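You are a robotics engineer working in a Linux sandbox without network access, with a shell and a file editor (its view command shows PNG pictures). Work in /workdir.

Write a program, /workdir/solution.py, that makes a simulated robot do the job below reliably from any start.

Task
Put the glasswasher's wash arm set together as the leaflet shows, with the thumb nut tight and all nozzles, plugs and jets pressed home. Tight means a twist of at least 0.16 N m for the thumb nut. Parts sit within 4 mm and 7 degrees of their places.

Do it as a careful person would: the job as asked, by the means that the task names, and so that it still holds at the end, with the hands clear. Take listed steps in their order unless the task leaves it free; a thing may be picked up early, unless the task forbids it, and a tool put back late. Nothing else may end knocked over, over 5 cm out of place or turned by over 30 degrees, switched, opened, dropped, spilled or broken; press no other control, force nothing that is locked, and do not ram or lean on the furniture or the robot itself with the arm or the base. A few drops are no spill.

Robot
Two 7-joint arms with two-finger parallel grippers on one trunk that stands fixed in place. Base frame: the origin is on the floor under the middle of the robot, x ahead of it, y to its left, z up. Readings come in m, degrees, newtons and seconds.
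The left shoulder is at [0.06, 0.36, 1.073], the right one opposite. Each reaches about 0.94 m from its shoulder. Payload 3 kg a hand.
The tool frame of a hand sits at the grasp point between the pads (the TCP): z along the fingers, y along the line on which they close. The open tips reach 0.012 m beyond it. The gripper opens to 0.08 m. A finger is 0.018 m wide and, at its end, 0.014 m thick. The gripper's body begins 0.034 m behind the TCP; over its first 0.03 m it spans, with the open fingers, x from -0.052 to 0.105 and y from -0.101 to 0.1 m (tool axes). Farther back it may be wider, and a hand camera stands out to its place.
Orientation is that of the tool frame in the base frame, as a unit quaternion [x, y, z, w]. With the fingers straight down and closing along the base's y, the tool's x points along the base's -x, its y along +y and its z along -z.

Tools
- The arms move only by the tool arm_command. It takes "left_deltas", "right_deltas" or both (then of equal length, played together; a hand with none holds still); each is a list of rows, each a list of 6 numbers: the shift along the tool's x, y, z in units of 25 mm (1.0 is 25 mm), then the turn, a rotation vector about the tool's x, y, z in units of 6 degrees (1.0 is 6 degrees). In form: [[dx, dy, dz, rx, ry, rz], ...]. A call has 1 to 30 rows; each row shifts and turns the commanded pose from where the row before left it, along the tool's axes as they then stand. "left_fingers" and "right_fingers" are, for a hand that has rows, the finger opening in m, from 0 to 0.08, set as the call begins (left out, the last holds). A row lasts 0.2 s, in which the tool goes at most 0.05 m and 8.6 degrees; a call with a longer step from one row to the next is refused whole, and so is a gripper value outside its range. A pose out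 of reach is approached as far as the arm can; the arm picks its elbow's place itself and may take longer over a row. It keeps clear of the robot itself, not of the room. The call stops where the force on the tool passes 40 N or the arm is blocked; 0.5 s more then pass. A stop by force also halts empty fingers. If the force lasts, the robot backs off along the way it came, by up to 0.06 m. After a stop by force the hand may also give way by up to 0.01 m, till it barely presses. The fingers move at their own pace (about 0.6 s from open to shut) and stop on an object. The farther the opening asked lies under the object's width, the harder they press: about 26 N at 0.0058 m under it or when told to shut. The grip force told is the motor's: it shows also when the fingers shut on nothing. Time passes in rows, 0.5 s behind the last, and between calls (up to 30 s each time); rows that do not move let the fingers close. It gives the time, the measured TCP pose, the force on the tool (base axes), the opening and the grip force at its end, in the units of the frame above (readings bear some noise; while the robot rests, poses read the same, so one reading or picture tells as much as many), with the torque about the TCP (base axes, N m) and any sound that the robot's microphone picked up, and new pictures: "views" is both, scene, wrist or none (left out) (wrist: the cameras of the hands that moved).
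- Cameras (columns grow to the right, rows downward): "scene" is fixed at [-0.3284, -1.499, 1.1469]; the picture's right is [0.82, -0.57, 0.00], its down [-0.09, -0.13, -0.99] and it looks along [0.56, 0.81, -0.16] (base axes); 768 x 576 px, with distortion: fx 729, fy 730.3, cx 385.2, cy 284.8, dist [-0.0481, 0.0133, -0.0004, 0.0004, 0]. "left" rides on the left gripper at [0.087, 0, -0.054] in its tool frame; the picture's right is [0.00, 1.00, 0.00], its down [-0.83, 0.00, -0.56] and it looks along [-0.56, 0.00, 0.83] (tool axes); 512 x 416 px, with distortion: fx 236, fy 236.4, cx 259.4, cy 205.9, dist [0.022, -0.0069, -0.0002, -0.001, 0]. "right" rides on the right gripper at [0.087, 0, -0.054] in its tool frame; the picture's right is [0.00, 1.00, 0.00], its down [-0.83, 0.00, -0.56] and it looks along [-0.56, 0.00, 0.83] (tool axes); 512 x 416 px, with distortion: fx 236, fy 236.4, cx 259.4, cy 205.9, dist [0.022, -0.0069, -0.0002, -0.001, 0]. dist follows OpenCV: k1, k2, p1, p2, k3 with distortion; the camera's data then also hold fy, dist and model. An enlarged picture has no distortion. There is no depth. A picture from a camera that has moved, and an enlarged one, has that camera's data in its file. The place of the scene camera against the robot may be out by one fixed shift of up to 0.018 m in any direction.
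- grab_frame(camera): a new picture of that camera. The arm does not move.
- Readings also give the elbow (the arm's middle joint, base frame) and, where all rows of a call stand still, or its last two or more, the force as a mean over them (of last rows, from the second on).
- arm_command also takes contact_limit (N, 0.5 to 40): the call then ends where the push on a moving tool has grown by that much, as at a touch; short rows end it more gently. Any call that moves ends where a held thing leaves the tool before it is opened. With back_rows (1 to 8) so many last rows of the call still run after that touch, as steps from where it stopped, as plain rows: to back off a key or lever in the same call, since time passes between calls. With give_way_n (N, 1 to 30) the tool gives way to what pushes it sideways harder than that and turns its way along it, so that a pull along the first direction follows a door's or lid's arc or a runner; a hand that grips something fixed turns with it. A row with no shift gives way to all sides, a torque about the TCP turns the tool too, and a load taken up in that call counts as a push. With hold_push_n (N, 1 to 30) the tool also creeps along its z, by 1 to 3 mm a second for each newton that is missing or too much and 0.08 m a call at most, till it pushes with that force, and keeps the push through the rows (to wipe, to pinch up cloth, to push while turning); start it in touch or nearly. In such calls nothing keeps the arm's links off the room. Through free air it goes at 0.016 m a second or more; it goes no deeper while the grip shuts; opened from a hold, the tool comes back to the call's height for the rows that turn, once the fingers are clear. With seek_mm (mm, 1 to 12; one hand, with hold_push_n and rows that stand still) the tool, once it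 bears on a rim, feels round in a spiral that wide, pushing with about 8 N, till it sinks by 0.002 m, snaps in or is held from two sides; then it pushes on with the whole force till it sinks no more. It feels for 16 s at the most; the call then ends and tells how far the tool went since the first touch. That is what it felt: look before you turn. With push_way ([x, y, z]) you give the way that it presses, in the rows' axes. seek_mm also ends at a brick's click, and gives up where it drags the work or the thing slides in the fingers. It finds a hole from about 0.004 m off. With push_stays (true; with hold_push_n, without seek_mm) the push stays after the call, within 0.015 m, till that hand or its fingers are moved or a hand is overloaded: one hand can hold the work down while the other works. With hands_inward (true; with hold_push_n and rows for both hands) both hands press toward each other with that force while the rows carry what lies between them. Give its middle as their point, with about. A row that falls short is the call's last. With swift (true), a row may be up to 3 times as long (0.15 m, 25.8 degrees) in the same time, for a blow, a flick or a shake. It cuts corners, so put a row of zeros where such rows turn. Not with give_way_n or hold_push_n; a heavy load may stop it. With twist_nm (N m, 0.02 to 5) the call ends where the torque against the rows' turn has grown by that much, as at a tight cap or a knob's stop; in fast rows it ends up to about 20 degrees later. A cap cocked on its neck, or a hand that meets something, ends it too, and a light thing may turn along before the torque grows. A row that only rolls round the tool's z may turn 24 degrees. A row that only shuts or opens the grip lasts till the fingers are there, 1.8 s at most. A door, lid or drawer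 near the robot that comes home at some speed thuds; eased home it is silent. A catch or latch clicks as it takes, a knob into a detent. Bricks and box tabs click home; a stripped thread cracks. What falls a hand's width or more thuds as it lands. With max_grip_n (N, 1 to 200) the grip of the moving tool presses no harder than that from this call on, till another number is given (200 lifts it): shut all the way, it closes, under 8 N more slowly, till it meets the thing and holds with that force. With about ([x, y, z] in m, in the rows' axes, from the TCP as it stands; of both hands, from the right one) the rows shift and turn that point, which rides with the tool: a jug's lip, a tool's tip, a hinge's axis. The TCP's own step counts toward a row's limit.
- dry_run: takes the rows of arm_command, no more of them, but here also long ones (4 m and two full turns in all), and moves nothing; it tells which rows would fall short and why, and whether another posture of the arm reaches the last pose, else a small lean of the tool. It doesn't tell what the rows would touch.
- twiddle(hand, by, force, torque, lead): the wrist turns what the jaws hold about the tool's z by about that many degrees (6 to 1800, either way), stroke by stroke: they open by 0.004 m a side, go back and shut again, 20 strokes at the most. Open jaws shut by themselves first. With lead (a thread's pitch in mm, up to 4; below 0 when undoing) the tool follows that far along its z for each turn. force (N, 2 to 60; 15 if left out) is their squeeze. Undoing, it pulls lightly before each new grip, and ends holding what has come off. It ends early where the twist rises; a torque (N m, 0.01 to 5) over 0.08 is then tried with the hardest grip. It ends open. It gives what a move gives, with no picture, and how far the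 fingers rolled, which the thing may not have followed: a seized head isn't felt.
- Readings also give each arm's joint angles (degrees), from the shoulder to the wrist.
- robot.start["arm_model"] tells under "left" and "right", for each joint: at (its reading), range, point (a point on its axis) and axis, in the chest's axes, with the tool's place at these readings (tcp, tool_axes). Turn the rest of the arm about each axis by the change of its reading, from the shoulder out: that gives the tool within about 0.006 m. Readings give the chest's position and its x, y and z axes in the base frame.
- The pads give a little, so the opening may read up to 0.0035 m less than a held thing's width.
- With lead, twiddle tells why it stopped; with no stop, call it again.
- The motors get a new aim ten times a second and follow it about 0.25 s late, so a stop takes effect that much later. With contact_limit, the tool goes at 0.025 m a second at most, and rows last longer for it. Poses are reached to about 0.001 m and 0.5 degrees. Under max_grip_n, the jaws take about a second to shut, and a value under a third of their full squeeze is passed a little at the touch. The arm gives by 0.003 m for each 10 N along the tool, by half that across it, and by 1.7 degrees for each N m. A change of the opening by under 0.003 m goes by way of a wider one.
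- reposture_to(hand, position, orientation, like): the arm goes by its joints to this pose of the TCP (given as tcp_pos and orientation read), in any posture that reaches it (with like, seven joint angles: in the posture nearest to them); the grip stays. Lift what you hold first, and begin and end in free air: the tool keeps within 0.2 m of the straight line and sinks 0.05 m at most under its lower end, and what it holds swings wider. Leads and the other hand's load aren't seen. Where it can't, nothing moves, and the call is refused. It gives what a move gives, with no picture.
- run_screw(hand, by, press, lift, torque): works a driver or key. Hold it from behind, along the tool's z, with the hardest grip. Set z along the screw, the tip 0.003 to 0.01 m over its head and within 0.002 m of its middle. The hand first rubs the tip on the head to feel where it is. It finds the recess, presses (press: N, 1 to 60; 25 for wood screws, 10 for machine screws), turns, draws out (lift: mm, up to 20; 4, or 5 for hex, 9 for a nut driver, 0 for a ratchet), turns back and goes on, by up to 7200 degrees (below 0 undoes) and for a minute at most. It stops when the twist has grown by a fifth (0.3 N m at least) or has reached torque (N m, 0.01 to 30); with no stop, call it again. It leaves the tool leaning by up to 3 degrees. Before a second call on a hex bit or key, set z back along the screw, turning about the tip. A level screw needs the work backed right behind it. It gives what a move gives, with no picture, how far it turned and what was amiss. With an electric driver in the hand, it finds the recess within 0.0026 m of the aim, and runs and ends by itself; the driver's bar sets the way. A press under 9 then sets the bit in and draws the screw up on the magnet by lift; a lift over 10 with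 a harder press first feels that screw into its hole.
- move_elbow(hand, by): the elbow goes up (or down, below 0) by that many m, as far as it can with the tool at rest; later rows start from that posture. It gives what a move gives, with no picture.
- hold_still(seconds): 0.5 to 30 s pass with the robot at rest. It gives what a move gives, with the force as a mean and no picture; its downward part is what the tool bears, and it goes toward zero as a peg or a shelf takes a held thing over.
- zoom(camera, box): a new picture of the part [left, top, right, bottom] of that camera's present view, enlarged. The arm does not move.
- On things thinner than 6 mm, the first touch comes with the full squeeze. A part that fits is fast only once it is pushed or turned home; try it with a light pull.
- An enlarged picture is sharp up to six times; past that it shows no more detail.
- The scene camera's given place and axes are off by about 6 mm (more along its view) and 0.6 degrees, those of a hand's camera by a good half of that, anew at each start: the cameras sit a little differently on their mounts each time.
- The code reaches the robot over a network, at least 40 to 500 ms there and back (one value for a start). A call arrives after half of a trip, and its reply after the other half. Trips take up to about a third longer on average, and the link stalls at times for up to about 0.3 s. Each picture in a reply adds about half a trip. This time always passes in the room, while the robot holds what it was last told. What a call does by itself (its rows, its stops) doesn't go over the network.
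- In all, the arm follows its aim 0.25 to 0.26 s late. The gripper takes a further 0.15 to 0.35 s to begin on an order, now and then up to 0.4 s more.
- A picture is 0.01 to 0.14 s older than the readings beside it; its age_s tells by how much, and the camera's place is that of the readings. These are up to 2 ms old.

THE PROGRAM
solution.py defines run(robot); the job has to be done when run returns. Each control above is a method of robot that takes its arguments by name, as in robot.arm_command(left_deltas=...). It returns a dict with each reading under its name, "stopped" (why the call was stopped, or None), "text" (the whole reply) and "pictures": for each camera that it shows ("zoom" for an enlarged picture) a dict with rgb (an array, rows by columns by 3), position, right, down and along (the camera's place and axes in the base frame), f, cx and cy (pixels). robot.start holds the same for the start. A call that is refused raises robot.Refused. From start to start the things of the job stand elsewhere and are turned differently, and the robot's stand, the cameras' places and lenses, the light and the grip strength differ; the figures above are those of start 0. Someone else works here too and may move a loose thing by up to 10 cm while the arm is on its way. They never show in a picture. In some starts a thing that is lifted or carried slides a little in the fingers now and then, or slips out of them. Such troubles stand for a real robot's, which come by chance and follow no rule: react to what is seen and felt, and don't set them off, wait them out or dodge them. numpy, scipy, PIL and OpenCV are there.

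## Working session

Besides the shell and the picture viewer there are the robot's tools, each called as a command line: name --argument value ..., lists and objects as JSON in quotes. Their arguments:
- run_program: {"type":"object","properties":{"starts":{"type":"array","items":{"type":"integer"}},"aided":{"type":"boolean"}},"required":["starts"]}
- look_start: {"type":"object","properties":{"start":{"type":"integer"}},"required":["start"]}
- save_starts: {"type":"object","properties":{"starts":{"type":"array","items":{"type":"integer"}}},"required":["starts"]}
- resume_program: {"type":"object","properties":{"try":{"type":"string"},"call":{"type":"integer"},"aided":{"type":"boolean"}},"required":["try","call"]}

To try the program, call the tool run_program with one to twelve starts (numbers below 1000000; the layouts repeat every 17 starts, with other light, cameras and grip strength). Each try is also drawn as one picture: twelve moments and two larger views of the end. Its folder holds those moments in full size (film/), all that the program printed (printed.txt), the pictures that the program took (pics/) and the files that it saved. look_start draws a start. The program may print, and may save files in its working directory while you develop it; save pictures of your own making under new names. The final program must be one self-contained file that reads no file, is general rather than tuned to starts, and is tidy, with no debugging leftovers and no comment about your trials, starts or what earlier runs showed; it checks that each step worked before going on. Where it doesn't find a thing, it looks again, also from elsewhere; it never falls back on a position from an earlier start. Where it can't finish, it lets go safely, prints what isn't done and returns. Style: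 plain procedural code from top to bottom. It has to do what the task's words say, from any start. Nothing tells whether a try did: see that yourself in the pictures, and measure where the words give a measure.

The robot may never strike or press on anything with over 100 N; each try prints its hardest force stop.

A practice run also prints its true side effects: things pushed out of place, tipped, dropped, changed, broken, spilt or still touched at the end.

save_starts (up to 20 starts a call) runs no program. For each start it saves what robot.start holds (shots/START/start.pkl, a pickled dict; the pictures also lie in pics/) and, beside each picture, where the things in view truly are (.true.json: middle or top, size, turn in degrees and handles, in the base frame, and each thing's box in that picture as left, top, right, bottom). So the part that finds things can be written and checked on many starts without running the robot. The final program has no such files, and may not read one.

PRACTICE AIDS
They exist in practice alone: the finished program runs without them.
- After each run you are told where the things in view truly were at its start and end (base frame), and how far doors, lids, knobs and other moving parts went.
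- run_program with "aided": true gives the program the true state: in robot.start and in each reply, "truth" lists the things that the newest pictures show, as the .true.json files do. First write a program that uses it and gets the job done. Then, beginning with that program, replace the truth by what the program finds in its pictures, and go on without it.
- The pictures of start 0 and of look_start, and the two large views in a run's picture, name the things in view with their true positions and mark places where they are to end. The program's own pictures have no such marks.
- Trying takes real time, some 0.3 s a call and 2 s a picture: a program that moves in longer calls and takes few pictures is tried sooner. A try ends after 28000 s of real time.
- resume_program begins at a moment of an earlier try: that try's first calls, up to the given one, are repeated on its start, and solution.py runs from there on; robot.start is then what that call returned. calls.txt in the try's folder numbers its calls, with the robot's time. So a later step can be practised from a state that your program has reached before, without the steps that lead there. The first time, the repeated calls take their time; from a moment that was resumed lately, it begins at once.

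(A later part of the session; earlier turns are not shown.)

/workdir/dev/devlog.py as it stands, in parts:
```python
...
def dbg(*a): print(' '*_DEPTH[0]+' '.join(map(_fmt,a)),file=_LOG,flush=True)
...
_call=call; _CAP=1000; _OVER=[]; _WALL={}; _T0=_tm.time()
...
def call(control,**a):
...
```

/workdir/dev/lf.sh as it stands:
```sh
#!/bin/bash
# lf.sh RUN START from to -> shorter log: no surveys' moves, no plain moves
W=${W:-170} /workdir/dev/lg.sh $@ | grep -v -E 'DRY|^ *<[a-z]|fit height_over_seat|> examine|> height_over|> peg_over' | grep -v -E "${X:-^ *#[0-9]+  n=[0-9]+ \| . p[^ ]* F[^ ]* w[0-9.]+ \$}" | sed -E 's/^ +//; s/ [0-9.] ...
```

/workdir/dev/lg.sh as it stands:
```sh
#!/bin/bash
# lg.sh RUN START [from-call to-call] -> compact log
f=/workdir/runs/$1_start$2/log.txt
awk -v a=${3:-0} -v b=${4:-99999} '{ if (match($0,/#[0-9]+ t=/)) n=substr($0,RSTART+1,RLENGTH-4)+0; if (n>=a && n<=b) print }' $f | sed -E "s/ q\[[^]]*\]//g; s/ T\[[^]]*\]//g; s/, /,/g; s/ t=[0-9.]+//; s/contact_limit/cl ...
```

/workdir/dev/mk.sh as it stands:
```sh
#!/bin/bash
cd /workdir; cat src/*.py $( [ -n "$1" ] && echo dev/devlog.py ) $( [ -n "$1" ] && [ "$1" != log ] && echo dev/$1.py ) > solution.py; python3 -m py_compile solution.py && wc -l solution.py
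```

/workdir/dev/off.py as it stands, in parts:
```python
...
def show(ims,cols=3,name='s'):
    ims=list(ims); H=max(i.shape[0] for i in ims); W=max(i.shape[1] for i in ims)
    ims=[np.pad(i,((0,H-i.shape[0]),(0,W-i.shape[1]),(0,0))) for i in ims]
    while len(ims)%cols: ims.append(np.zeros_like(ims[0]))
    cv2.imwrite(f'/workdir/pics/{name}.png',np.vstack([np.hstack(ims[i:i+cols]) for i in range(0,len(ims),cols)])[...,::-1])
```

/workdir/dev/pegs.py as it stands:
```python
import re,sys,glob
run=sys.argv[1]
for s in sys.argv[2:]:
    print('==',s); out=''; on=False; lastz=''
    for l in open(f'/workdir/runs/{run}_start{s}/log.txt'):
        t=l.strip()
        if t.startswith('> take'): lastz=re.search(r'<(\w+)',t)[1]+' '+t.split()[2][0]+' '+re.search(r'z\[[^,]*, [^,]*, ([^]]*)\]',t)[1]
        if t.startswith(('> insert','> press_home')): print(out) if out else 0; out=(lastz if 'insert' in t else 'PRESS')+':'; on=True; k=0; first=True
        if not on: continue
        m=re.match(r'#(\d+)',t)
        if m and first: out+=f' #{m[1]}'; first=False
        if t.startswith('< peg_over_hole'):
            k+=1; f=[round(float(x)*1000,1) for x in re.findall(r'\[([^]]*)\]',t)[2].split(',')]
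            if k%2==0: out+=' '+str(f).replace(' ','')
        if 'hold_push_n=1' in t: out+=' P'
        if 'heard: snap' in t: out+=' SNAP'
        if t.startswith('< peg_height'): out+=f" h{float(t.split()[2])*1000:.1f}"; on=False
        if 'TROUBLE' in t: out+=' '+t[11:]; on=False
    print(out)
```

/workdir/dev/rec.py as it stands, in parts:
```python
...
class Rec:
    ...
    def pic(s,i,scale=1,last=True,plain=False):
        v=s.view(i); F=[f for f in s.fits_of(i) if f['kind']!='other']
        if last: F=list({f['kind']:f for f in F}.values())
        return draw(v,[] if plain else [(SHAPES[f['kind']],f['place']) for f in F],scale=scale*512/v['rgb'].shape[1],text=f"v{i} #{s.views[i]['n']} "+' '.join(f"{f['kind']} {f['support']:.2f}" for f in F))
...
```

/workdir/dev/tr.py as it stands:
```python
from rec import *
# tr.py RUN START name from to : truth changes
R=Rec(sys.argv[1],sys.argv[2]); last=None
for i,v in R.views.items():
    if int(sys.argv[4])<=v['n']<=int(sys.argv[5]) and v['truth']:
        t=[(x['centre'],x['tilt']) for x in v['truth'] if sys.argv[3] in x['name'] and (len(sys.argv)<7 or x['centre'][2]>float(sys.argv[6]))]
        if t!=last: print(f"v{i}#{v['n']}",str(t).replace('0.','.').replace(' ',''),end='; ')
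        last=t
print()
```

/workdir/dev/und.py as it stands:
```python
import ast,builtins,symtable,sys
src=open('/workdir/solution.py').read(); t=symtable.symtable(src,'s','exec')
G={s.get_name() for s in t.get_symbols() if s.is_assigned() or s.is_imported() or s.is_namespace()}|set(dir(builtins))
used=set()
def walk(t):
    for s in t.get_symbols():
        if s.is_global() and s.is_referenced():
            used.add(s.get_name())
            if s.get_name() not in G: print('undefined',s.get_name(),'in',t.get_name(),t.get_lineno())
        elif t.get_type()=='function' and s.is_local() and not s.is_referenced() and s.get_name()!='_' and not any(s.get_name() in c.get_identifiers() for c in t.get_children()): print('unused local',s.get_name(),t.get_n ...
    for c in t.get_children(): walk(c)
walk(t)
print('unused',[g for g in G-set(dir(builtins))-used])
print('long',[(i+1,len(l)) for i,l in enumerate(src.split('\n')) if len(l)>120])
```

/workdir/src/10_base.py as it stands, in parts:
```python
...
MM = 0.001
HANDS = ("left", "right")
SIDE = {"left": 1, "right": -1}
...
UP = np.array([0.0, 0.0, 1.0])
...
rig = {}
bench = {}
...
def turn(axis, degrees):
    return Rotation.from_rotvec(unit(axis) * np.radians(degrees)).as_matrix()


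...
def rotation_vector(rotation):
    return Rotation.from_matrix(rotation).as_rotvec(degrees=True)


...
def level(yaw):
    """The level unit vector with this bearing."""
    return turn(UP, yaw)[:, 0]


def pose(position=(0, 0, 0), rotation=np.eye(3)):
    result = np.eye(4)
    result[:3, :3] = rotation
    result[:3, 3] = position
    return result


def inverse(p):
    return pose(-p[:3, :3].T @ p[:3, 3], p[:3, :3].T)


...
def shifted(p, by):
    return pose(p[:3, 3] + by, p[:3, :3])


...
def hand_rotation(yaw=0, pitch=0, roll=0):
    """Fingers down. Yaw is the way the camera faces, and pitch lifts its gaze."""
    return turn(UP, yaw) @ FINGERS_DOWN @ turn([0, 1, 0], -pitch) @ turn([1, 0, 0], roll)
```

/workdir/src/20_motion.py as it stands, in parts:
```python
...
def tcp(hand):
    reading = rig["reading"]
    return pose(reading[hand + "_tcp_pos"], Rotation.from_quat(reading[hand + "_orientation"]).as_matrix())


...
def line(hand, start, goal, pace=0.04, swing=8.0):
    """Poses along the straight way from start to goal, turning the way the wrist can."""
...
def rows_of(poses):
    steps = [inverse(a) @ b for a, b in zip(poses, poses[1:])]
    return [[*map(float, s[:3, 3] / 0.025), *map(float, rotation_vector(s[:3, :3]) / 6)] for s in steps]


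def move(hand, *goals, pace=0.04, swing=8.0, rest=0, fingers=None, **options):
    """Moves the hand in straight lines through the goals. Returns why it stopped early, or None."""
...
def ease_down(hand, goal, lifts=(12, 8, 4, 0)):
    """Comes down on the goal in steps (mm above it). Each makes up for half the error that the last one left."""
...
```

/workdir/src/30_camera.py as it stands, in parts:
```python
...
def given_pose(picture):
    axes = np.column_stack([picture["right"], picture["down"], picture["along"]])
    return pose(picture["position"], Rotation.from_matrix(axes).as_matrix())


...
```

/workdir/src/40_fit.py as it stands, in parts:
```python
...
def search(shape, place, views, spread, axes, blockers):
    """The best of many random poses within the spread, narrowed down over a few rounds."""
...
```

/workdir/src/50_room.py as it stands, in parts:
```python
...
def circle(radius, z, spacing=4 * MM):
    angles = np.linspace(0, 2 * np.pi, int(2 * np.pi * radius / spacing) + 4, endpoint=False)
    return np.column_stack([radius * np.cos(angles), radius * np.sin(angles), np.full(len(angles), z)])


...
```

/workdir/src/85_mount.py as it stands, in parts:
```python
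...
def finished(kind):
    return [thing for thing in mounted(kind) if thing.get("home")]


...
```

```bash
cd /workdir; cat > dev/pegs2.py <<'E'
import re,sys,numpy as np,cv2
run=sys.argv[1]; D=[]
num=lambda s:np.array([float(x) for x in s.split(',')])
for s in sys.argv[2:]:
    on=False;P=[]
    for l in open(f'/workdir/runs/{run}_start{s}/log.txt'):
        t=l.strip()
        m=re.match(r'#(\d+).*?\| [lr] p\[([^]]*)\]',t)
        if m: P.append(num(m[2])); n=m[1]
        if t.startswith('> take'): kind=re.search(r'<(\w+)',t)[1]; cz=float(re.search(r'z\[[^,]*, [^,]*, ([^]]*)\]',t)[1])
        if t.startswith('> insert'): k=0
        if t.startswith('> peg_over_hole'): hole=num(re.findall(r'\[([^]]*)\]',t)[1])
        if t.startswith('< peg_over_hole'):
            k+=1; a=re.findall(r'\[([^]]*)\]',t); foot=num(a[2])*1000; yaw=np.radians(float(re.search(r'\]y([-\d.]+)',t)[1])); eye=num(a[3])
            if k%2: f0,p0,y0,i0=foot,P[-1],yaw,len(P)
            else:
                c,sn=np.cos(y0),np.sin(y0); Rm=np.array([[c,sn],[-sn,c]]); sg=np.sign(hole[0])
                o1=(f0[:2]+Rm@(P[i0]-p0)[:2])*sg; o2=(f0[:2]+Rm@(P[i0+1]-p0)[:2])*sg
                ok=foot[2]<-2 and np.hypot(*foot[:2])<2.1
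                D.append((kind,cz,abs(hole[0])*1000,o1,o2,ok,s,n,foot[:2]*sg,np.degrees(np.arctan2(eye[1]*sg,eye[0]*sg)),np.degrees(yaw-y0)))
im=np.full((420,1260,3),255,'u1')
for j,kind in enumerate(('nozzle','plug','jet')):
    c=np.array([210+420*j,210])
    for r in (1,2,3): cv2.circle(im,c,60*r,(200,200,200))
    cv2.putText(im,kind,c+[-200,-190],0,.6,(0,0,0))
    for d in D:
        if d[0]==kind:
            col=(0,150,0) if d[5] else (0,0,255); a,b=[(c+o*60).astype(int) for o in d[3:5]]
            cv2.line(im,a,b,col); cv2.circle(im,b,5,col,-1 if d[1]<-.95 else 1); cv2.putText(im,d[6],b+6,0,.35,col)
cv2.imwrite('/workdir/pics/s.png',im)
E
python3 dev/pegs2.py 011 1 6 8
```

```text
(no output)
```

View /workdir/pics/s.png

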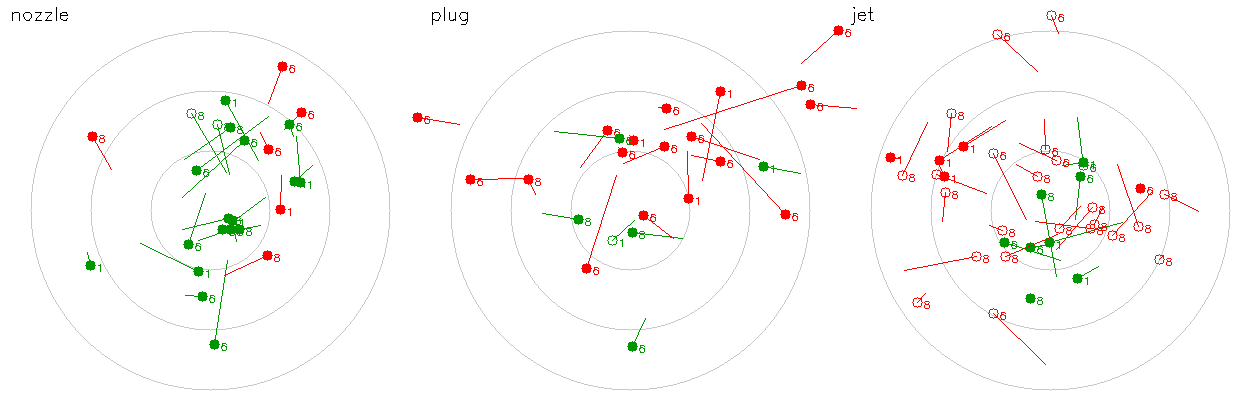

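```bash
cd /workdir; f(){ W=175 dev/lg.sh 011 $1 $2 $3 | grep -v -E 'DRY|> peg_over|> examine' | sed -E 's/^ +//; s/ [0-9.]+s$//; s/\(P\[[^]]*\]/(/; s/-0\.0([],])/0\1/g'; }; f 8 602 628 | grep -v "^#6[01][0-9]  n=2 " ; cd dev; python3 - <<'E'
from rec import *
R=Rec('011',8)
def near(a,b): return [i for i,v in R.views.items() if a<=v['n']<=b]
ids=near(604,632)+near(676,700)[1:4]; print(ids)
for i in ids: print(i,[(t['centre'],t['tilt']) for t in R.views[i]['truth'] if 'jet' in t['name']],end=' ')
show([R.pic(i,.9) for i in ids[:9]],3)
E
```

```text
#602  n=15 | l p[332.0,472.7,1070.4] F[0.2,-0.3,0.2] w21.9 
#603  n=25 fingers=0.0231 | r p[933.9,-305.4,823.1] F[-0.5,-0.7,-0.2] w23.1 
fit examine_turned jet v[147] s=0.79 d[-0.2,0.1,0.0] r[0.0,0,0.0] err?
fit examine_turned jet v[147] s=0.58 d[0.0,0.0,0.0] r[0.0,0,0] err?
fit examine_turned jet v[147] s=0.43 d[1.2,0.0,0.0] r[0.0,0,0.5] err?
fit examine_turned jet v[147] s=0.42 d[2.2,-0.9,0] r[0,0,-1.0] err?
fit examine_turned jet v[147] s=0.43 d[1.2,1.1,0] r[0.0,0.0,2.5] err?
fit examine_turned jet v[147] s=0.81 d[0.0,0.3,0.3] r[0.9,0,0] err?
< examine True
#607  n=6 cl=5 | r p[933.9,-300.4,768.8] F[0.9,-0.5,-0.5] w23.1 
#608  n=1 fingers=0.0 | r p[934.0,-300.3,769.0] F[0.1,-0.2,-1.2] w11.0 
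fit take jet v[148] s=0.55 d[-0.2,-0.1,0.0] r[0.0,-0.7,0.0] err?
#610  n=4 | r p[932.7,-300.1,805.0] F[0.4,-0.1,-0.4] w11.0 
< best_spin ((0.3836,<rinse arm [564.7,74.7,798.2]>,P[527.5,-26.7,803.2]z[0,0.0,1.0]y-80.1),0)
> insert right <rinse arm [564.7,74.7,798.2]> P[527.5,-26.7,803.2]z[0,0.0,1.0]y-80.1
#611  n=20 | r p[526.8,-21.6,879.5] F[0.2,0.5,0.1] w11.0 
ih jet v[149] s=0.69 d[0.0,-0.1,0] r[0.1,0.0,0] err?
fa rinse arm v[149] s=0.77 d[0.6,0.3,0] r[0.1,0.1,0.2] err[0.3,0.9,0.2]
ih jet v[150] s=0.58 d[0.0,0.0,0] r[-0.1,0,0.0] err?
fa rinse arm v[150] s=0.82 d[0.3,0.3,0] r[0.4,-0.1,0.1] err[0.0,1.0,0.2]
< peg_over_hole (z[-0.001,-0.006,1.0]y70.1,[0.0002,-0.0001,0.0077],[-0.0144,-0.0128,0.1367])
#619  n=14 cl=3 | r p[527.4,-25.0,835.5] F[0.1,0.5,1.4] w11.0 TOUCH10
#620  n=9 hold_push_n=4  | r p[527.5,-24.8,834.6] F[-0.2,-1.1,3.0] w11.0 
ih jet v[151] s=0.54 d[0,0,0] r[-0.1,0,0] err?
fa rinse arm v[151] s=0.75 d[0.1,0.3,0.0] r[-1.0,0.2,-1.0] err[-1.2,1.1,-0.8]
< peg_over_hole (z[0.004,0.018,1.0]y69.1,[0,-0.0025,-0.0086],[-0.0186,-0.0154,0.1199])
> press_in right
#622  n=9 hold_push_n=12  | r p[527.7,-23.7,832.9] F[-0.4,0.4,11.5] w11.0 
#623  n=9 hold_push_n=17  | r p[528.5,-23.3,831.0] F[-1.8,-2.8,16.6] w11.0 
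#624  n=9 hold_push_n=2  | r p[527.9,-24.8,833.6] F[0.4,0.9,2.0] w11.0 
< press_in False
#625  n=2 fingers=0.022 | r p[527.8,-25.2,833.1] F[-0.1,1.1,0.6] w22.1 
#626  n=6 | r p[528.4,-25.9,883.4] F[0.4,0.2,0.3] w22.1 
> peg_height right <jet [526.2,-26.2,803.2]>
fa rinse arm v[152] s=0.71 d[0.6,1.0,0] r[0.6,-0.3,-1.2] err[-0.7,1.7,0.2]
fit peg_height jet v[152] s=0.33 d[0.2,0,-2.7] r[0.0,0.0,0.0] err?
!! TROUBLE peg_height the jet is not where it was
> withdraw
#628  n=6 cl=12 | r p[528.2,-25.0,932.8] F[0.1,-0.4,0.5] w22.1 
> survey
[147, 148, 149, 150, 151, 152, 164, 165, 166]
147 [([0.733, -0.094, 0.746], 90)] 148 [([0.733, -0.094, 0.746], 90)] 149 [([0.733, -0.094, 0.746], 90)] 150 [([0.733, -0.094, 0.746], 90)] 151 [([0.733, -0.094, 0.746], 90)] 152 [([0.733, -0.094, 0.746], 90)] 164 [([0.733, -0.094, 0.746], 90)] 165 [([0.733, -0.094, 0.746], 90)] 166 [([0.733, -0.094, 0.746], 90)] 
```

View /workdir/pics/s.png

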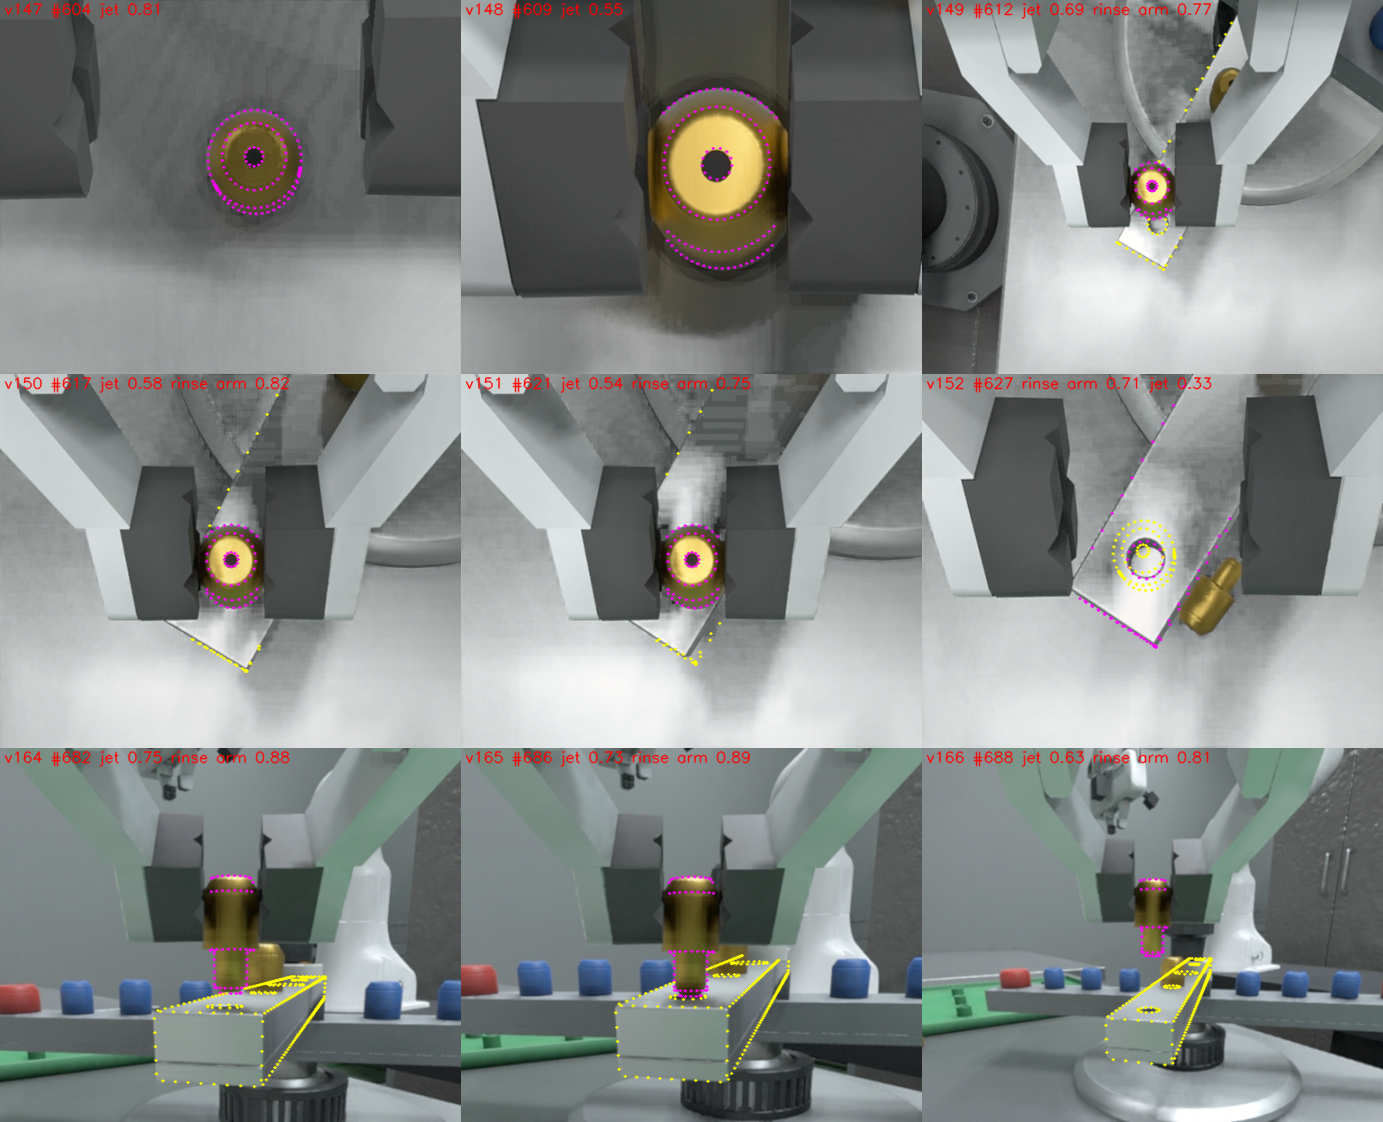

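```bash
cd /workdir
cat > dev/e11.py <<'E'
def run(robot):
    rig.update(robot=robot, reading=robot.start, correction={}, lens={}, mount={}, white={}, snaps=0, failed={hand: [] for hand in HANDS})
    bench.update(things=[], surveys=0)
    _call("hold_still", seconds=0.5)
    rig["aim"] = {hand: tcp(hand) for hand in HANDS}
    rnd=np.random.default_rng(int(tcp('left')[0,3]*1e4)); hand=HANDS[rnd.integers(2)]; out=[]
    for h in HANDS: move(h, shifted(tcp(h),[0,0,1.15-tcp(h)[2,3]]), pose([0.33,0.47*SIDE[h],1.1],hand_rotation()))
    base=pose([rnd.uniform(.5,.62),rnd.uniform(-.08,.08),0.93],hand_rotation(-45*SIDE[hand]*2+rnd.uniform(-70,70),rnd.choice([0,0,-12,-45])))
    move(hand,shifted(base,.05*UP))
    mount=inverse(tcp(hand))@given_pose(_call('grab_frame',camera=hand)['pictures'][hand])
    def raw(poses,**o):
        call('arm_command',**{hand+'_deltas':rows_of([rig['aim'][hand]]+poses)},**o); rig['aim'][hand]=poses[-1]
    def err(goal): return np.r_[(tcp(hand)-goal)[:3,3]*1000,rotation_vector(tcp(hand)[:3,:3]@goal[:3,:3].T)]
    for trial in range(5):
        for name in 'ABCDE':
            goal=shifted(base,np.r_[rnd.uniform(-.02,.02,2),0])
            move(hand,shifted(goal,.02*UP)); e0=err(shifted(goal,.02*UP))
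            if name=='A': move(hand,goal,pace=4*MM,rest=1)
            if name=='B': raw([shifted(goal,(1-k/16)*(.02*UP+.003*level(90*k))) for k in range(1,17)])
            if name=='C': raw([shifted(goal,(1-k/16)*(.02*UP))@pose((1-k/16)*.002*level(90*k),turn(level(90*k+45)+UP*(k%4-1.5),2.5*(1-k/16))) for k in range(1,17)])
            if name=='D': ease_down(hand,goal)
            if name=='E': move(hand,goal,pace=20*MM,rest=1)
            e1=err(goal); low=shifted(goal,-.004*UP)
            move(hand,low,pace=1*MM,contact_limit=3); e2=err(low)
            e3=np.zeros(3)
            if name=='A': e3=((given_pose(_call('zoom',camera=hand,box=[0,0,90,70])['pictures']['zoom'])@inverse(mount))-tcp(hand))[:3,3]*1000
            out.append((name,e0,e1,e2,e3))
    res={'out':out,'hand':hand,'base':base}
    try:
        park_pose=pose([0.33,0.47*SIDE[hand],1.07],hand_rotation()); move(hand,shifted(base,.1*UP),park_pose)
        for like in ([120*SIDE[hand],50,-130*SIDE[hand],140,0,60,0],[0,-36,0,150,0,65,0]):
            r=call('reposture_to',hand=hand,position=list(map(float,park_pose[:3,3])),orientation=[0.,1.,0.,0.],like=like)
    except Exception as e: dbg('refused',e)
    _pk.dump(res,open('res.pkl','wb'))
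E
dev/mk.sh e11
```

```text
2267 solution.py
```

run_program --starts '[0,1,2,3,4,5]' --aided true

```text
start 0: the program ran to its end; ended at 195 s after 103 calls; force stops 0; side effects: none; picture: runs/012_start0/film.png
truly, at the start (base frame, m): spindle hub middle [0.661, -0.055, 0.787], turned 34.0 degrees; intake strainer middle [0.855, 0.247, 0.75], turned 2.0 degrees; bearing ring middle [0.626, 0.432, 0.744], turned -178.0 degrees; bearing ring middle [0.474, 0.189, 0.744], turned 14.0 degrees; wash arm middle [0.571, 0.384, 0.767], turned -100.0 degrees; rinse arm middle [0.522, -0.036, 0.747], turned -89.0 degrees; thumb nut middle [0.754, 0.288, 0.758], turned 165.0 degrees; wash nozzle middle [0.6, -0.196, 0.752], turned -45.0 degrees; wash nozzle middle [0.548, -0.371, 0.756], turned 87.0 degrees; wash nozzle middle [0.565, -0.405, 0.756], turned -89.0 degrees; wash nozzle middle [0.875, -0.356, 0.752], turned 99.0 degrees; wash nozzle middle [0.511, -0.428, 0.756], turned -43.0 degrees; wash nozzle middle [0.718, -0.371, 0.756], turned -43.0 degrees; flushing plug middle [0.693, -0.206, 0.751], turned -31.0 degrees; flushing plug middle [0.499, -0.188, 0.751], turned -36.0 degrees; rinse jet middle [0.727, -0.435, 0.755], turned 135.0 degrees
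truly, at the end (base frame, m): spindle hub middle [0.661, -0.055, 0.787], turned 34.0 degrees; intake strainer middle [0.855, 0.247, 0.75], turned 2.0 degrees; bearing ring middle [0.474, 0.189, 0.744], turned 14.0 degrees; wash arm middle [0.571, 0.384, 0.767], turned -100.0 degrees; rinse arm middle [0.522, -0.036, 0.747], turned -89.0 degrees; thumb nut middle [0.754, 0.288, 0.758], turned 165.0 degrees; wash nozzle middle [0.6, -0.196, 0.752], turned -45.0 degrees; wash nozzle middle [0.548, -0.371, 0.756], turned 87.0 degrees; wash nozzle middle [0.565, -0.405, 0.756], turned -89.0 degrees; wash nozzle middle [0.875, -0.356, 0.752], turned 99.0 degrees; wash nozzle middle [0.511, -0.428, 0.756], turned -43.0 degrees; wash nozzle middle [0.718, -0.371, 0.756], turned -43.0 degrees; flushing plug middle [0.693, -0.206, 0.751], turned -31.0 degrees; flushing plug middle [0.499, -0.188, 0.751], turned -36.0 degrees; rinse jet middle [0.727, -0.435, 0.755], turned 135.0 degrees; rinse jet middle [0.632, -0.398, 0.755], turned -171.0 degrees

start 1: the program ran to its end; ended at 199 s after 103 calls; force stops 0; side effects: none; picture: runs/012_start1/film.png
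truly, at the start (base frame, m): spindle hub middle [0.571, 0.126, 0.787], turned -45.0 degrees; intake strainer middle [0.422, 0.349, 0.754], turned 0.0 degrees; bearing ring middle [0.426, 0.206, 0.744], turned 8.0 degrees; bearing ring middle [0.364, 0.24, 0.744], turned 158.0 degrees; wash arm middle [0.555, 0.49, 0.765], turned 0.0 degrees; rinse arm middle [0.555, 0.417, 0.759], turned 0.0 degrees; thumb nut middle [0.575, 0.284, 0.758], turned 28.0 degrees; wash nozzle middle [0.564, -0.301, 0.756], turned -144.0 degrees; wash nozzle middle [0.582, -0.226, 0.756], turned 17.0 degrees; wash nozzle middle [0.504, -0.234, 0.756], turned 38.0 degrees; wash nozzle middle [0.589, -0.017, 0.752], turned 22.0 degrees; wash nozzle middle [0.513, -0.169, 0.756], turned 83.0 degrees; wash nozzle middle [0.664, -0.312, 0.756], turned 61.0 degrees; flushing plug middle [0.774, -0.165, 0.751], turned -158.0 degrees; flushing plug middle [0.615, -0.318, 0.755], turned 56.0 degrees; rinse jet middle [0.366, 0.187, 0.751], turned -138.0 degrees
truly, at the end (base frame, m): spindle hub middle [0.571, 0.126, 0.787], turned -45.0 degrees; intake strainer middle [0.422, 0.349, 0.754], turned 0.0 degrees; bearing ring middle [0.426, 0.206, 0.744], turned 8.0 degrees; bearing ring middle [0.364, 0.24, 0.744], turned 158.0 degrees; wash arm middle [0.555, 0.49, 0.765], turned 0.0 degrees; rinse arm middle [0.555, 0.417, 0.759], turned 0.0 degrees; thumb nut middle [0.575, 0.284, 0.758], turned 28.0 degrees; wash nozzle middle [0.564, -0.301, 0.756], turned -144.0 degrees; wash nozzle middle [0.582, -0.226, 0.756], turned 17.0 degrees; wash nozzle middle [0.504, -0.234, 0.756], turned 38.0 degrees; wash nozzle middle [0.589, -0.017, 0.752], turned 22.0 degrees; wash nozzle middle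 [0.513, -0.169, 0.756], turned 83.0 degrees; wash nozzle middle [0.664, -0.312, 0.756], turned 61.0 degrees; flushing plug middle [0.774, -0.165, 0.751], turned -158.0 degrees; flushing plug middle [0.615, -0.318, 0.755], turned 56.0 degrees; rinse jet middle [0.366, 0.187, 0.751], turned -138.0 degrees

start 2: the program ran to its end; ended at 163 s after 103 calls; force stops 0; side effects: none; picture: runs/012_start2/film.png
truly, at the start (base frame, m): spindle hub middle [0.548, 0.037, 0.787], turned 73.0 degrees; intake strainer middle [0.674, 0.219, 0.754], turned 147.0 degrees; bearing ring middle [0.749, 0.004, 0.744], turned 26.0 degrees; bearing ring middle [0.464, 0.232, 0.744], turned -127.0 degrees; wash arm middle [0.628, 0.485, 0.753], turned 177.0 degrees; rinse arm middle [0.568, 0.332, 0.758], turned -173.0 degrees; thumb nut middle [0.702, 0.133, 0.754], turned -10.0 degrees; wash nozzle middle [0.622, -0.41, 0.756], turned 94.0 degrees; wash nozzle middle [0.699, 0.066, 0.752], turned 47.0 degrees; wash nozzle middle [0.556, -0.197, 0.756], turned 88.0 degrees; wash nozzle middle [0.603, -0.368, 0.756], turned 137.0 degrees; wash nozzle middle [0.711, -0.417, 0.756], turned -115.0 degrees; wash nozzle middle [0.727, -0.193, 0.756], turned 10.0 degrees; flushing plug middle [0.509, -0.326, 0.755], turned 0.0 degrees; flushing plug middle [0.632, -0.219, 0.756], turned -110.0 degrees; rinse jet middle [0.778, -0.189, 0.755], turned -30.0 degrees
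truly, at the end (base frame, m): spindle hub middle [0.548, 0.037, 0.787], turned 73.0 degrees; intake strainer middle [0.674, 0.219, 0.754], turned 147.0 degrees; bearing ring middle [0.749, 0.004, 0.744], turned 26.0 degrees; bearing ring middle [0.464, 0.232, 0.744], turned -127.0 degrees; wash arm middle [0.628, 0.485, 0.753], turned 177.0 degrees; rinse arm middle [0.568, 0.332, 0.758], turned -173.0 degrees; thumb nut middle [0.702, 0.133, 0.754], turned -10.0 degrees; wash nozzle middle [0.622, -0.41, 0.756], turned 94.0 degrees; wash nozzle middle [0.699, 0.066, 0.752], turned 47.0 degrees; wash nozzle middle [0.556, -0.197, 0.756], turned 88.0 degrees; wash nozzle middle [0.603, -0.368, 0.756], turned 137.0 degrees; wash nozzle middle [0.711, -0.417, 0.756], turned -115.0 degrees; wash nozzle middle [0.727, -0.193, 0.756], turned 10.0 degrees; flushing plug middle [0.509, -0.326, 0.755], turned 0.0 degrees; flushing plug middle [0.632, -0.219, 0.756], turned -110.0 degrees; rinse jet middle [0.778, -0.189, 0.755], turned -30.0 degrees

start 3: the program ran to its end; ended at 177 s after 103 calls; force stops 0; side effects: none; picture: runs/012_start3/film.png
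truly, at the start (base frame, m): spindle hub middle [0.593, 0.063, 0.787], turned 15.0 degrees; intake strainer middle [0.705, 0.285, 0.754], turned -90.0 degrees; bearing ring middle [0.582, 0.322, 0.748], turned 147.0 degrees; bearing ring middle [0.457, 0.098, 0.744], turned 93.0 degrees; wash arm middle [0.517, 0.376, 0.767], turned -123.0 degrees; rinse arm middle [0.536, 0.2, 0.752], turned -4.0 degrees; thumb nut middle [0.444, -0.077, 0.754], turned -117.0 degrees; wash nozzle middle [0.75, -0.431, 0.752], turned -122.0 degrees; wash nozzle middle [0.678, -0.296, 0.756], turned -138.0 degrees; wash nozzle middle [0.459, -0.362, 0.756], turned -66.0 degrees; wash nozzle middle [0.539, -0.229, 0.756], turned 145.0 degrees; wash nozzle middle [0.616, -0.143, 0.756], turned 50.0 degrees; wash nozzle middle [0.512, -0.142, 0.756], turned 41.0 degrees; flushing plug middle [0.471, -0.235, 0.755], turned 135.0 degrees; flushing plug middle [0.466, -0.173, 0.755], turned 73.0 degrees; rinse jet middle [0.417, -0.411, 0.751], turned -2.0 degrees
truly, at the end (base frame, m): spindle hub middle [0.593, 0.063, 0.787], turned 15.0 degrees; intake strainer middle [0.705, 0.285, 0.754], turned -90.0 degrees; bearing ring middle [0.582, 0.322, 0.748], turned 147.0 degrees; bearing ring middle [0.457, 0.098, 0.744], turned 93.0 degrees; wash arm middle [0.517, 0.376, 0.767], turned -123.0 degrees; rinse arm middle [0.536, 0.2, 0.752], turned -4.0 degrees; thumb nut middle [0.444, -0.077, 0.754], turned -117.0 degrees; wash nozzle middle [0.75, -0.431, 0.752], turned -122.0 degrees; wash nozzle middle [0.678, -0.296, 0.756], turned -138.0 degrees; wash nozzle middle [0.459, -0.362, 0.756], turned -66.0 degrees; wash nozzle middle [0.539, -0.229, 0.756], turned 145.0 degrees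; wash nozzle middle [0.616, -0.143, 0.756], turned 50.0 degrees; wash nozzle middle [0.512, -0.142, 0.756], turned 41.0 degrees; flushing plug middle [0.471, -0.235, 0.755], turned 135.0 degrees; flushing plug middle [0.466, -0.173, 0.755], turned 73.0 degrees; rinse jet middle [0.417, -0.411, 0.751], turned -2.0 degrees

start 4: the program ran to its end; ended at 209 s after 103 calls; force stops 0; side effects: none; picture: runs/012_start4/film.png
truly, at the start (base frame, m): spindle hub middle [0.608, -0.043, 0.787], turned -101.0 degrees; intake strainer middle [0.467, -0.003, 0.75], turned 88.0 degrees; bearing ring middle [0.671, -0.18, 0.744], turned -23.0 degrees; bearing ring middle [0.401, -0.019, 0.744], turned 68.0 degrees; wash arm middle [0.648, 0.328, 0.767], turned 174.0 degrees; rinse arm middle [0.519, 0.247, 0.756], turned -177.0 degrees; thumb nut middle [0.5, 0.111, 0.758], turned 78.0 degrees; wash nozzle middle [0.416, -0.192, 0.752], turned -124.0 degrees; wash nozzle middle [0.371, -0.53, 0.752], turned -69.0 degrees; wash nozzle middle [0.832, -0.336, 0.752], turned -4.0 degrees; wash nozzle middle [0.429, -0.152, 0.752], turned 49.0 degrees; wash nozzle middle [0.533, -0.431, 0.756], turned -43.0 degrees; wash nozzle middle [0.574, -0.584, 0.752], turned 92.0 degrees; flushing plug middle [0.612, -0.258, 0.751], turned 97.0 degrees; flushing plug middle [0.584, -0.51, 0.755], turned -115.0 degrees; rinse jet middle [0.378, -0.067, 0.751], turned 32.0 degrees
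truly, at the end (base frame, m): spindle hub middle [0.608, -0.043, 0.787], turned -101.0 degrees; intake strainer middle [0.467, -0.003, 0.75], turned 88.0 degrees; bearing ring middle [0.671, -0.18, 0.744], turned -23.0 degrees; bearing ring middle [0.401, -0.019, 0.744], turned 68.0 degrees; wash arm middle [0.648, 0.328, 0.767], turned 174.0 degrees; rinse arm middle [0.519, 0.247, 0.756], turned -177.0 degrees; thumb nut middle [0.5, 0.111, 0.758], turned 78.0 degrees; wash nozzle middle [0.416, -0.192, 0.752], turned -124.0 degrees; wash nozzle middle [0.371, -0.53, 0.752], turned -69.0 degrees; wash nozzle middle [0.832, -0.336, 0.752], turned -4.0 degrees; wash nozzle middle [0.429, -0.152, 0.752], turned 49.0 degrees; wash nozzle middle [0.533, -0.431, 0.756], turned -43.0 degrees; wash nozzle middle [0.574, -0.584, 0.752], turned 92.0 degrees; flushing plug middle [0.612, -0.258, 0.751], turned 97.0 degrees; flushing plug middle [0.584, -0.51, 0.755], turned -115.0 degrees; rinse jet middle [0.378, -0.067, 0.751], turned 32.0 degrees

start 5: the program ran to its end; ended at 190 s after 103 calls; force stops 0; side effects: none; picture: runs/012_start5/film.png
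truly, at the start (base frame, m): spindle hub middle [0.555, -0.066, 0.787], turned -6.0 degrees; intake strainer middle [0.637, 0.089, 0.75], turned -69.0 degrees; bearing ring middle [0.431, 0.248, 0.748], turned 12.0 degrees; bearing ring middle [0.5, 0.242, 0.748], turned 159.0 degrees; wash arm middle [0.6, 0.427, 0.763], turned -159.0 degrees; rinse arm middle [0.685, 0.24, 0.76], turned -12.0 degrees; thumb nut middle [0.4, -0.013, 0.754], turned -41.0 degrees; wash nozzle middle [0.363, -0.529, 0.752], turned 32.0 degrees; wash nozzle middle [0.607, -0.2, 0.752], turned -99.0 degrees; wash nozzle middle [0.454, -0.311, 0.756], turned 60.0 degrees; wash nozzle middle [0.482, -0.514, 0.752], turned -2.0 degrees; wash nozzle middle [0.682, -0.012, 0.752], turned -146.0 degrees; wash nozzle middle [0.389, -0.19, 0.747], turned -174.0 degrees; flushing plug middle [0.492, -0.398, 0.755], turned -155.0 degrees; flushing plug middle [0.349, -0.215, 0.751], turned -155.0 degrees; rinse jet middle [0.7, -0.18, 0.751], turned 104.0 degrees
truly, at the end (base frame, m): spindle hub middle [0.555, -0.066, 0.787], turned -6.0 degrees; intake strainer middle [0.637, 0.089, 0.75], turned -69.0 degrees; bearing ring middle [0.431, 0.248, 0.748], turned 12.0 degrees; bearing ring middle [0.5, 0.242, 0.748], turned 159.0 degrees; rinse arm middle [0.685, 0.24, 0.76], turned -12.0 degrees; thumb nut middle [0.4, -0.013, 0.754], turned -41.0 degrees; wash nozzle middle [0.363, -0.529, 0.752], turned 32.0 degrees; wash nozzle middle [0.607, -0.2, 0.752], turned -99.0 degrees; wash nozzle middle [0.454, -0.311, 0.756], turned 60.0 degrees; wash nozzle middle [0.482, -0.514, 0.752], turned -2.0 degrees; wash nozzle middle [0.682, -0.012, 0.752], turned -146.0 degrees; wash nozzle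 middle [0.389, -0.19, 0.747], turned -174.0 degrees; flushing plug middle [0.492, -0.398, 0.755], turned -155.0 degrees; flushing plug middle [0.349, -0.215, 0.751], turned -155.0 degrees; rinse jet middle [0.7, -0.18, 0.751], turned 104.0 degrees; rinse jet middle [0.367, -0.167, 0.751], turned 13.0 degrees
```

```bash
cd /workdir; ls; ls src dev; wc -l src/*; cat dev/e11.py; cat dev/mk.sh
```

```text
__pycache__
dev
mosaic.py
pics
runs
shots
solution.py
src
start0
dev:
bench0.pkl
bench1.pkl
bench13.pkl
bench2.pkl
bench3.pkl
bench4.pkl
bench5.pkl
bench7.pkl
bench8.pkl
c1.py
cal.py
cal1.py
cal2.py
cal3.py
design.py
devlog.py
e1.py
e11.py
e2.py
e3.py
e4.py
e5.py
e6.py
e7.py
f1.py
f2.py
fing.py
kv.py
lf.sh
lg.sh
m1.py
m2.py
m3.py
m4.py
mk.sh
off.py
p1.py
p2.py
pegs.py
pegs2.py
r1.py
r2.py
r3.py
rec.py
seg.pkl
sheet.py
src_run010
t.py
t2.py
tr.py
und.py
xlib.py

src:
10_base.py
20_motion.py
30_camera.py
35_shapes.py
40_fit.py
50_room.py
60_find.py
65_survey.py
70_plan.py
80_handle.py
85_mount.py
  104 src/10_base.py
  108 src/20_motion.py
  103 src/30_camera.py
   83 src/35_shapes.py
  187 src/40_fit.py
  267 src/50_room.py
  222 src/60_find.py
  209 src/65_survey.py
  274 src/70_plan.py
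  223 src/80_handle.py
  356 src/85_mount.py
 2136 total
def run(robot):
    rig.update(robot=robot, reading=robot.start, correction={}, lens={}, mount={}, white={}, snaps=0, failed={hand: [] for hand in HANDS})
    bench.update(things=[], surveys=0)
    _call("hold_still", seconds=0.5)
    rig["aim"] = {hand: tcp(hand) for hand in HANDS}
    rnd=np.random.default_rng(int(tcp('left')[0,3]*1e4)); hand=HANDS[rnd.integers(2)]; out=[]
    for h in HANDS: move(h, shifted(tcp(h),[0,0,1.15-tcp(h)[2,3]]), pose([0.33,0.47*SIDE[h],1.1],hand_rotation()))
    base=pose([rnd.uniform(.5,.62),rnd.uniform(-.08,.08),0.93],hand_rotation(-45*SIDE[hand]*2+rnd.uniform(-70,70),rnd.choice([0,0,-12,-45])))
    move(hand,shifted(base,.05*UP))
    mount=inverse(tcp(hand))@given_pose(_call('grab_frame',camera=hand)['pictures'][hand])
    def raw(poses,**o):
        call('arm_command',**{hand+'_deltas':rows_of([rig['aim'][hand]]+poses)},**o); rig['aim'][hand]=poses[-1]
    def err(goal): return np.r_[(tcp(hand)-goal)[:3,3]*1000,rotation_vector(tcp(hand)[:3,:3]@goal[:3,:3].T)]
    for trial in range(5):
        for name in 'ABCDE':
            goal=shifted(base,np.r_[rnd.uniform(-.02,.02,2),0])
            move(hand,shifted(goal,.02*UP)); e0=err(shifted(goal,.02*UP))
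            if name=='A': move(hand,goal,pace=4*MM,rest=1)
            if name=='B': raw([shifted(goal,(1-k/16)*(.02*UP+.003*level(90*k))) for k in range(1,17)])
            if name=='C': raw([shifted(goal,(1-k/16)*(.02*UP))@pose((1-k/16)*.002*level(90*k),turn(level(90*k+45)+UP*(k%4-1.5),2.5*(1-k/16))) for k in range(1,17)])
            if name=='D': ease_down(hand,goal)
            if name=='E': move(hand,goal,pace=20*MM,rest=1)
            e1=err(goal); low=shifted(goal,-.004*UP)
            move(hand,low,pace=1*MM,contact_limit=3); e2=err(low)
            e3=np.zeros(3)
            if name=='A': e3=((given_pose(_call('zoom',camera=hand,box=[0,0,90,70])['pictures']['zoom'])@inverse(mount))-tcp(hand))[:3,3]*1000
            out.append((name,e0,e1,e2,e3))
    res={'out':out,'hand':hand,'base':base}
    try:
        park_pose=pose([0.33,0.47*SIDE[hand],1.07],hand_rotation()); move(hand,shifted(base,.1*UP),park_pose)
        for like in ([120*SIDE[hand],50,-130*SIDE[hand],140,0,60,0],[0,-36,0,150,0,65,0]):
            r=call('reposture_to',hand=hand,position=list(map(float,park_pose[:3,3])),orientation=[0.,1.,0.,0.],like=like)
    except Exception as e: dbg('refused',e)
    _pk.dump(res,open('res.pkl','wb'))
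#!/bin/bash
cd /workdir; cat src/*.py $( [ -n "$1" ] && echo dev/devlog.py ) $( [ -n "$1" ] && [ "$1" != log ] && echo dev/$1.py ) > solution.py; python3 -m py_compile solution.py && wc -l solution.py
```

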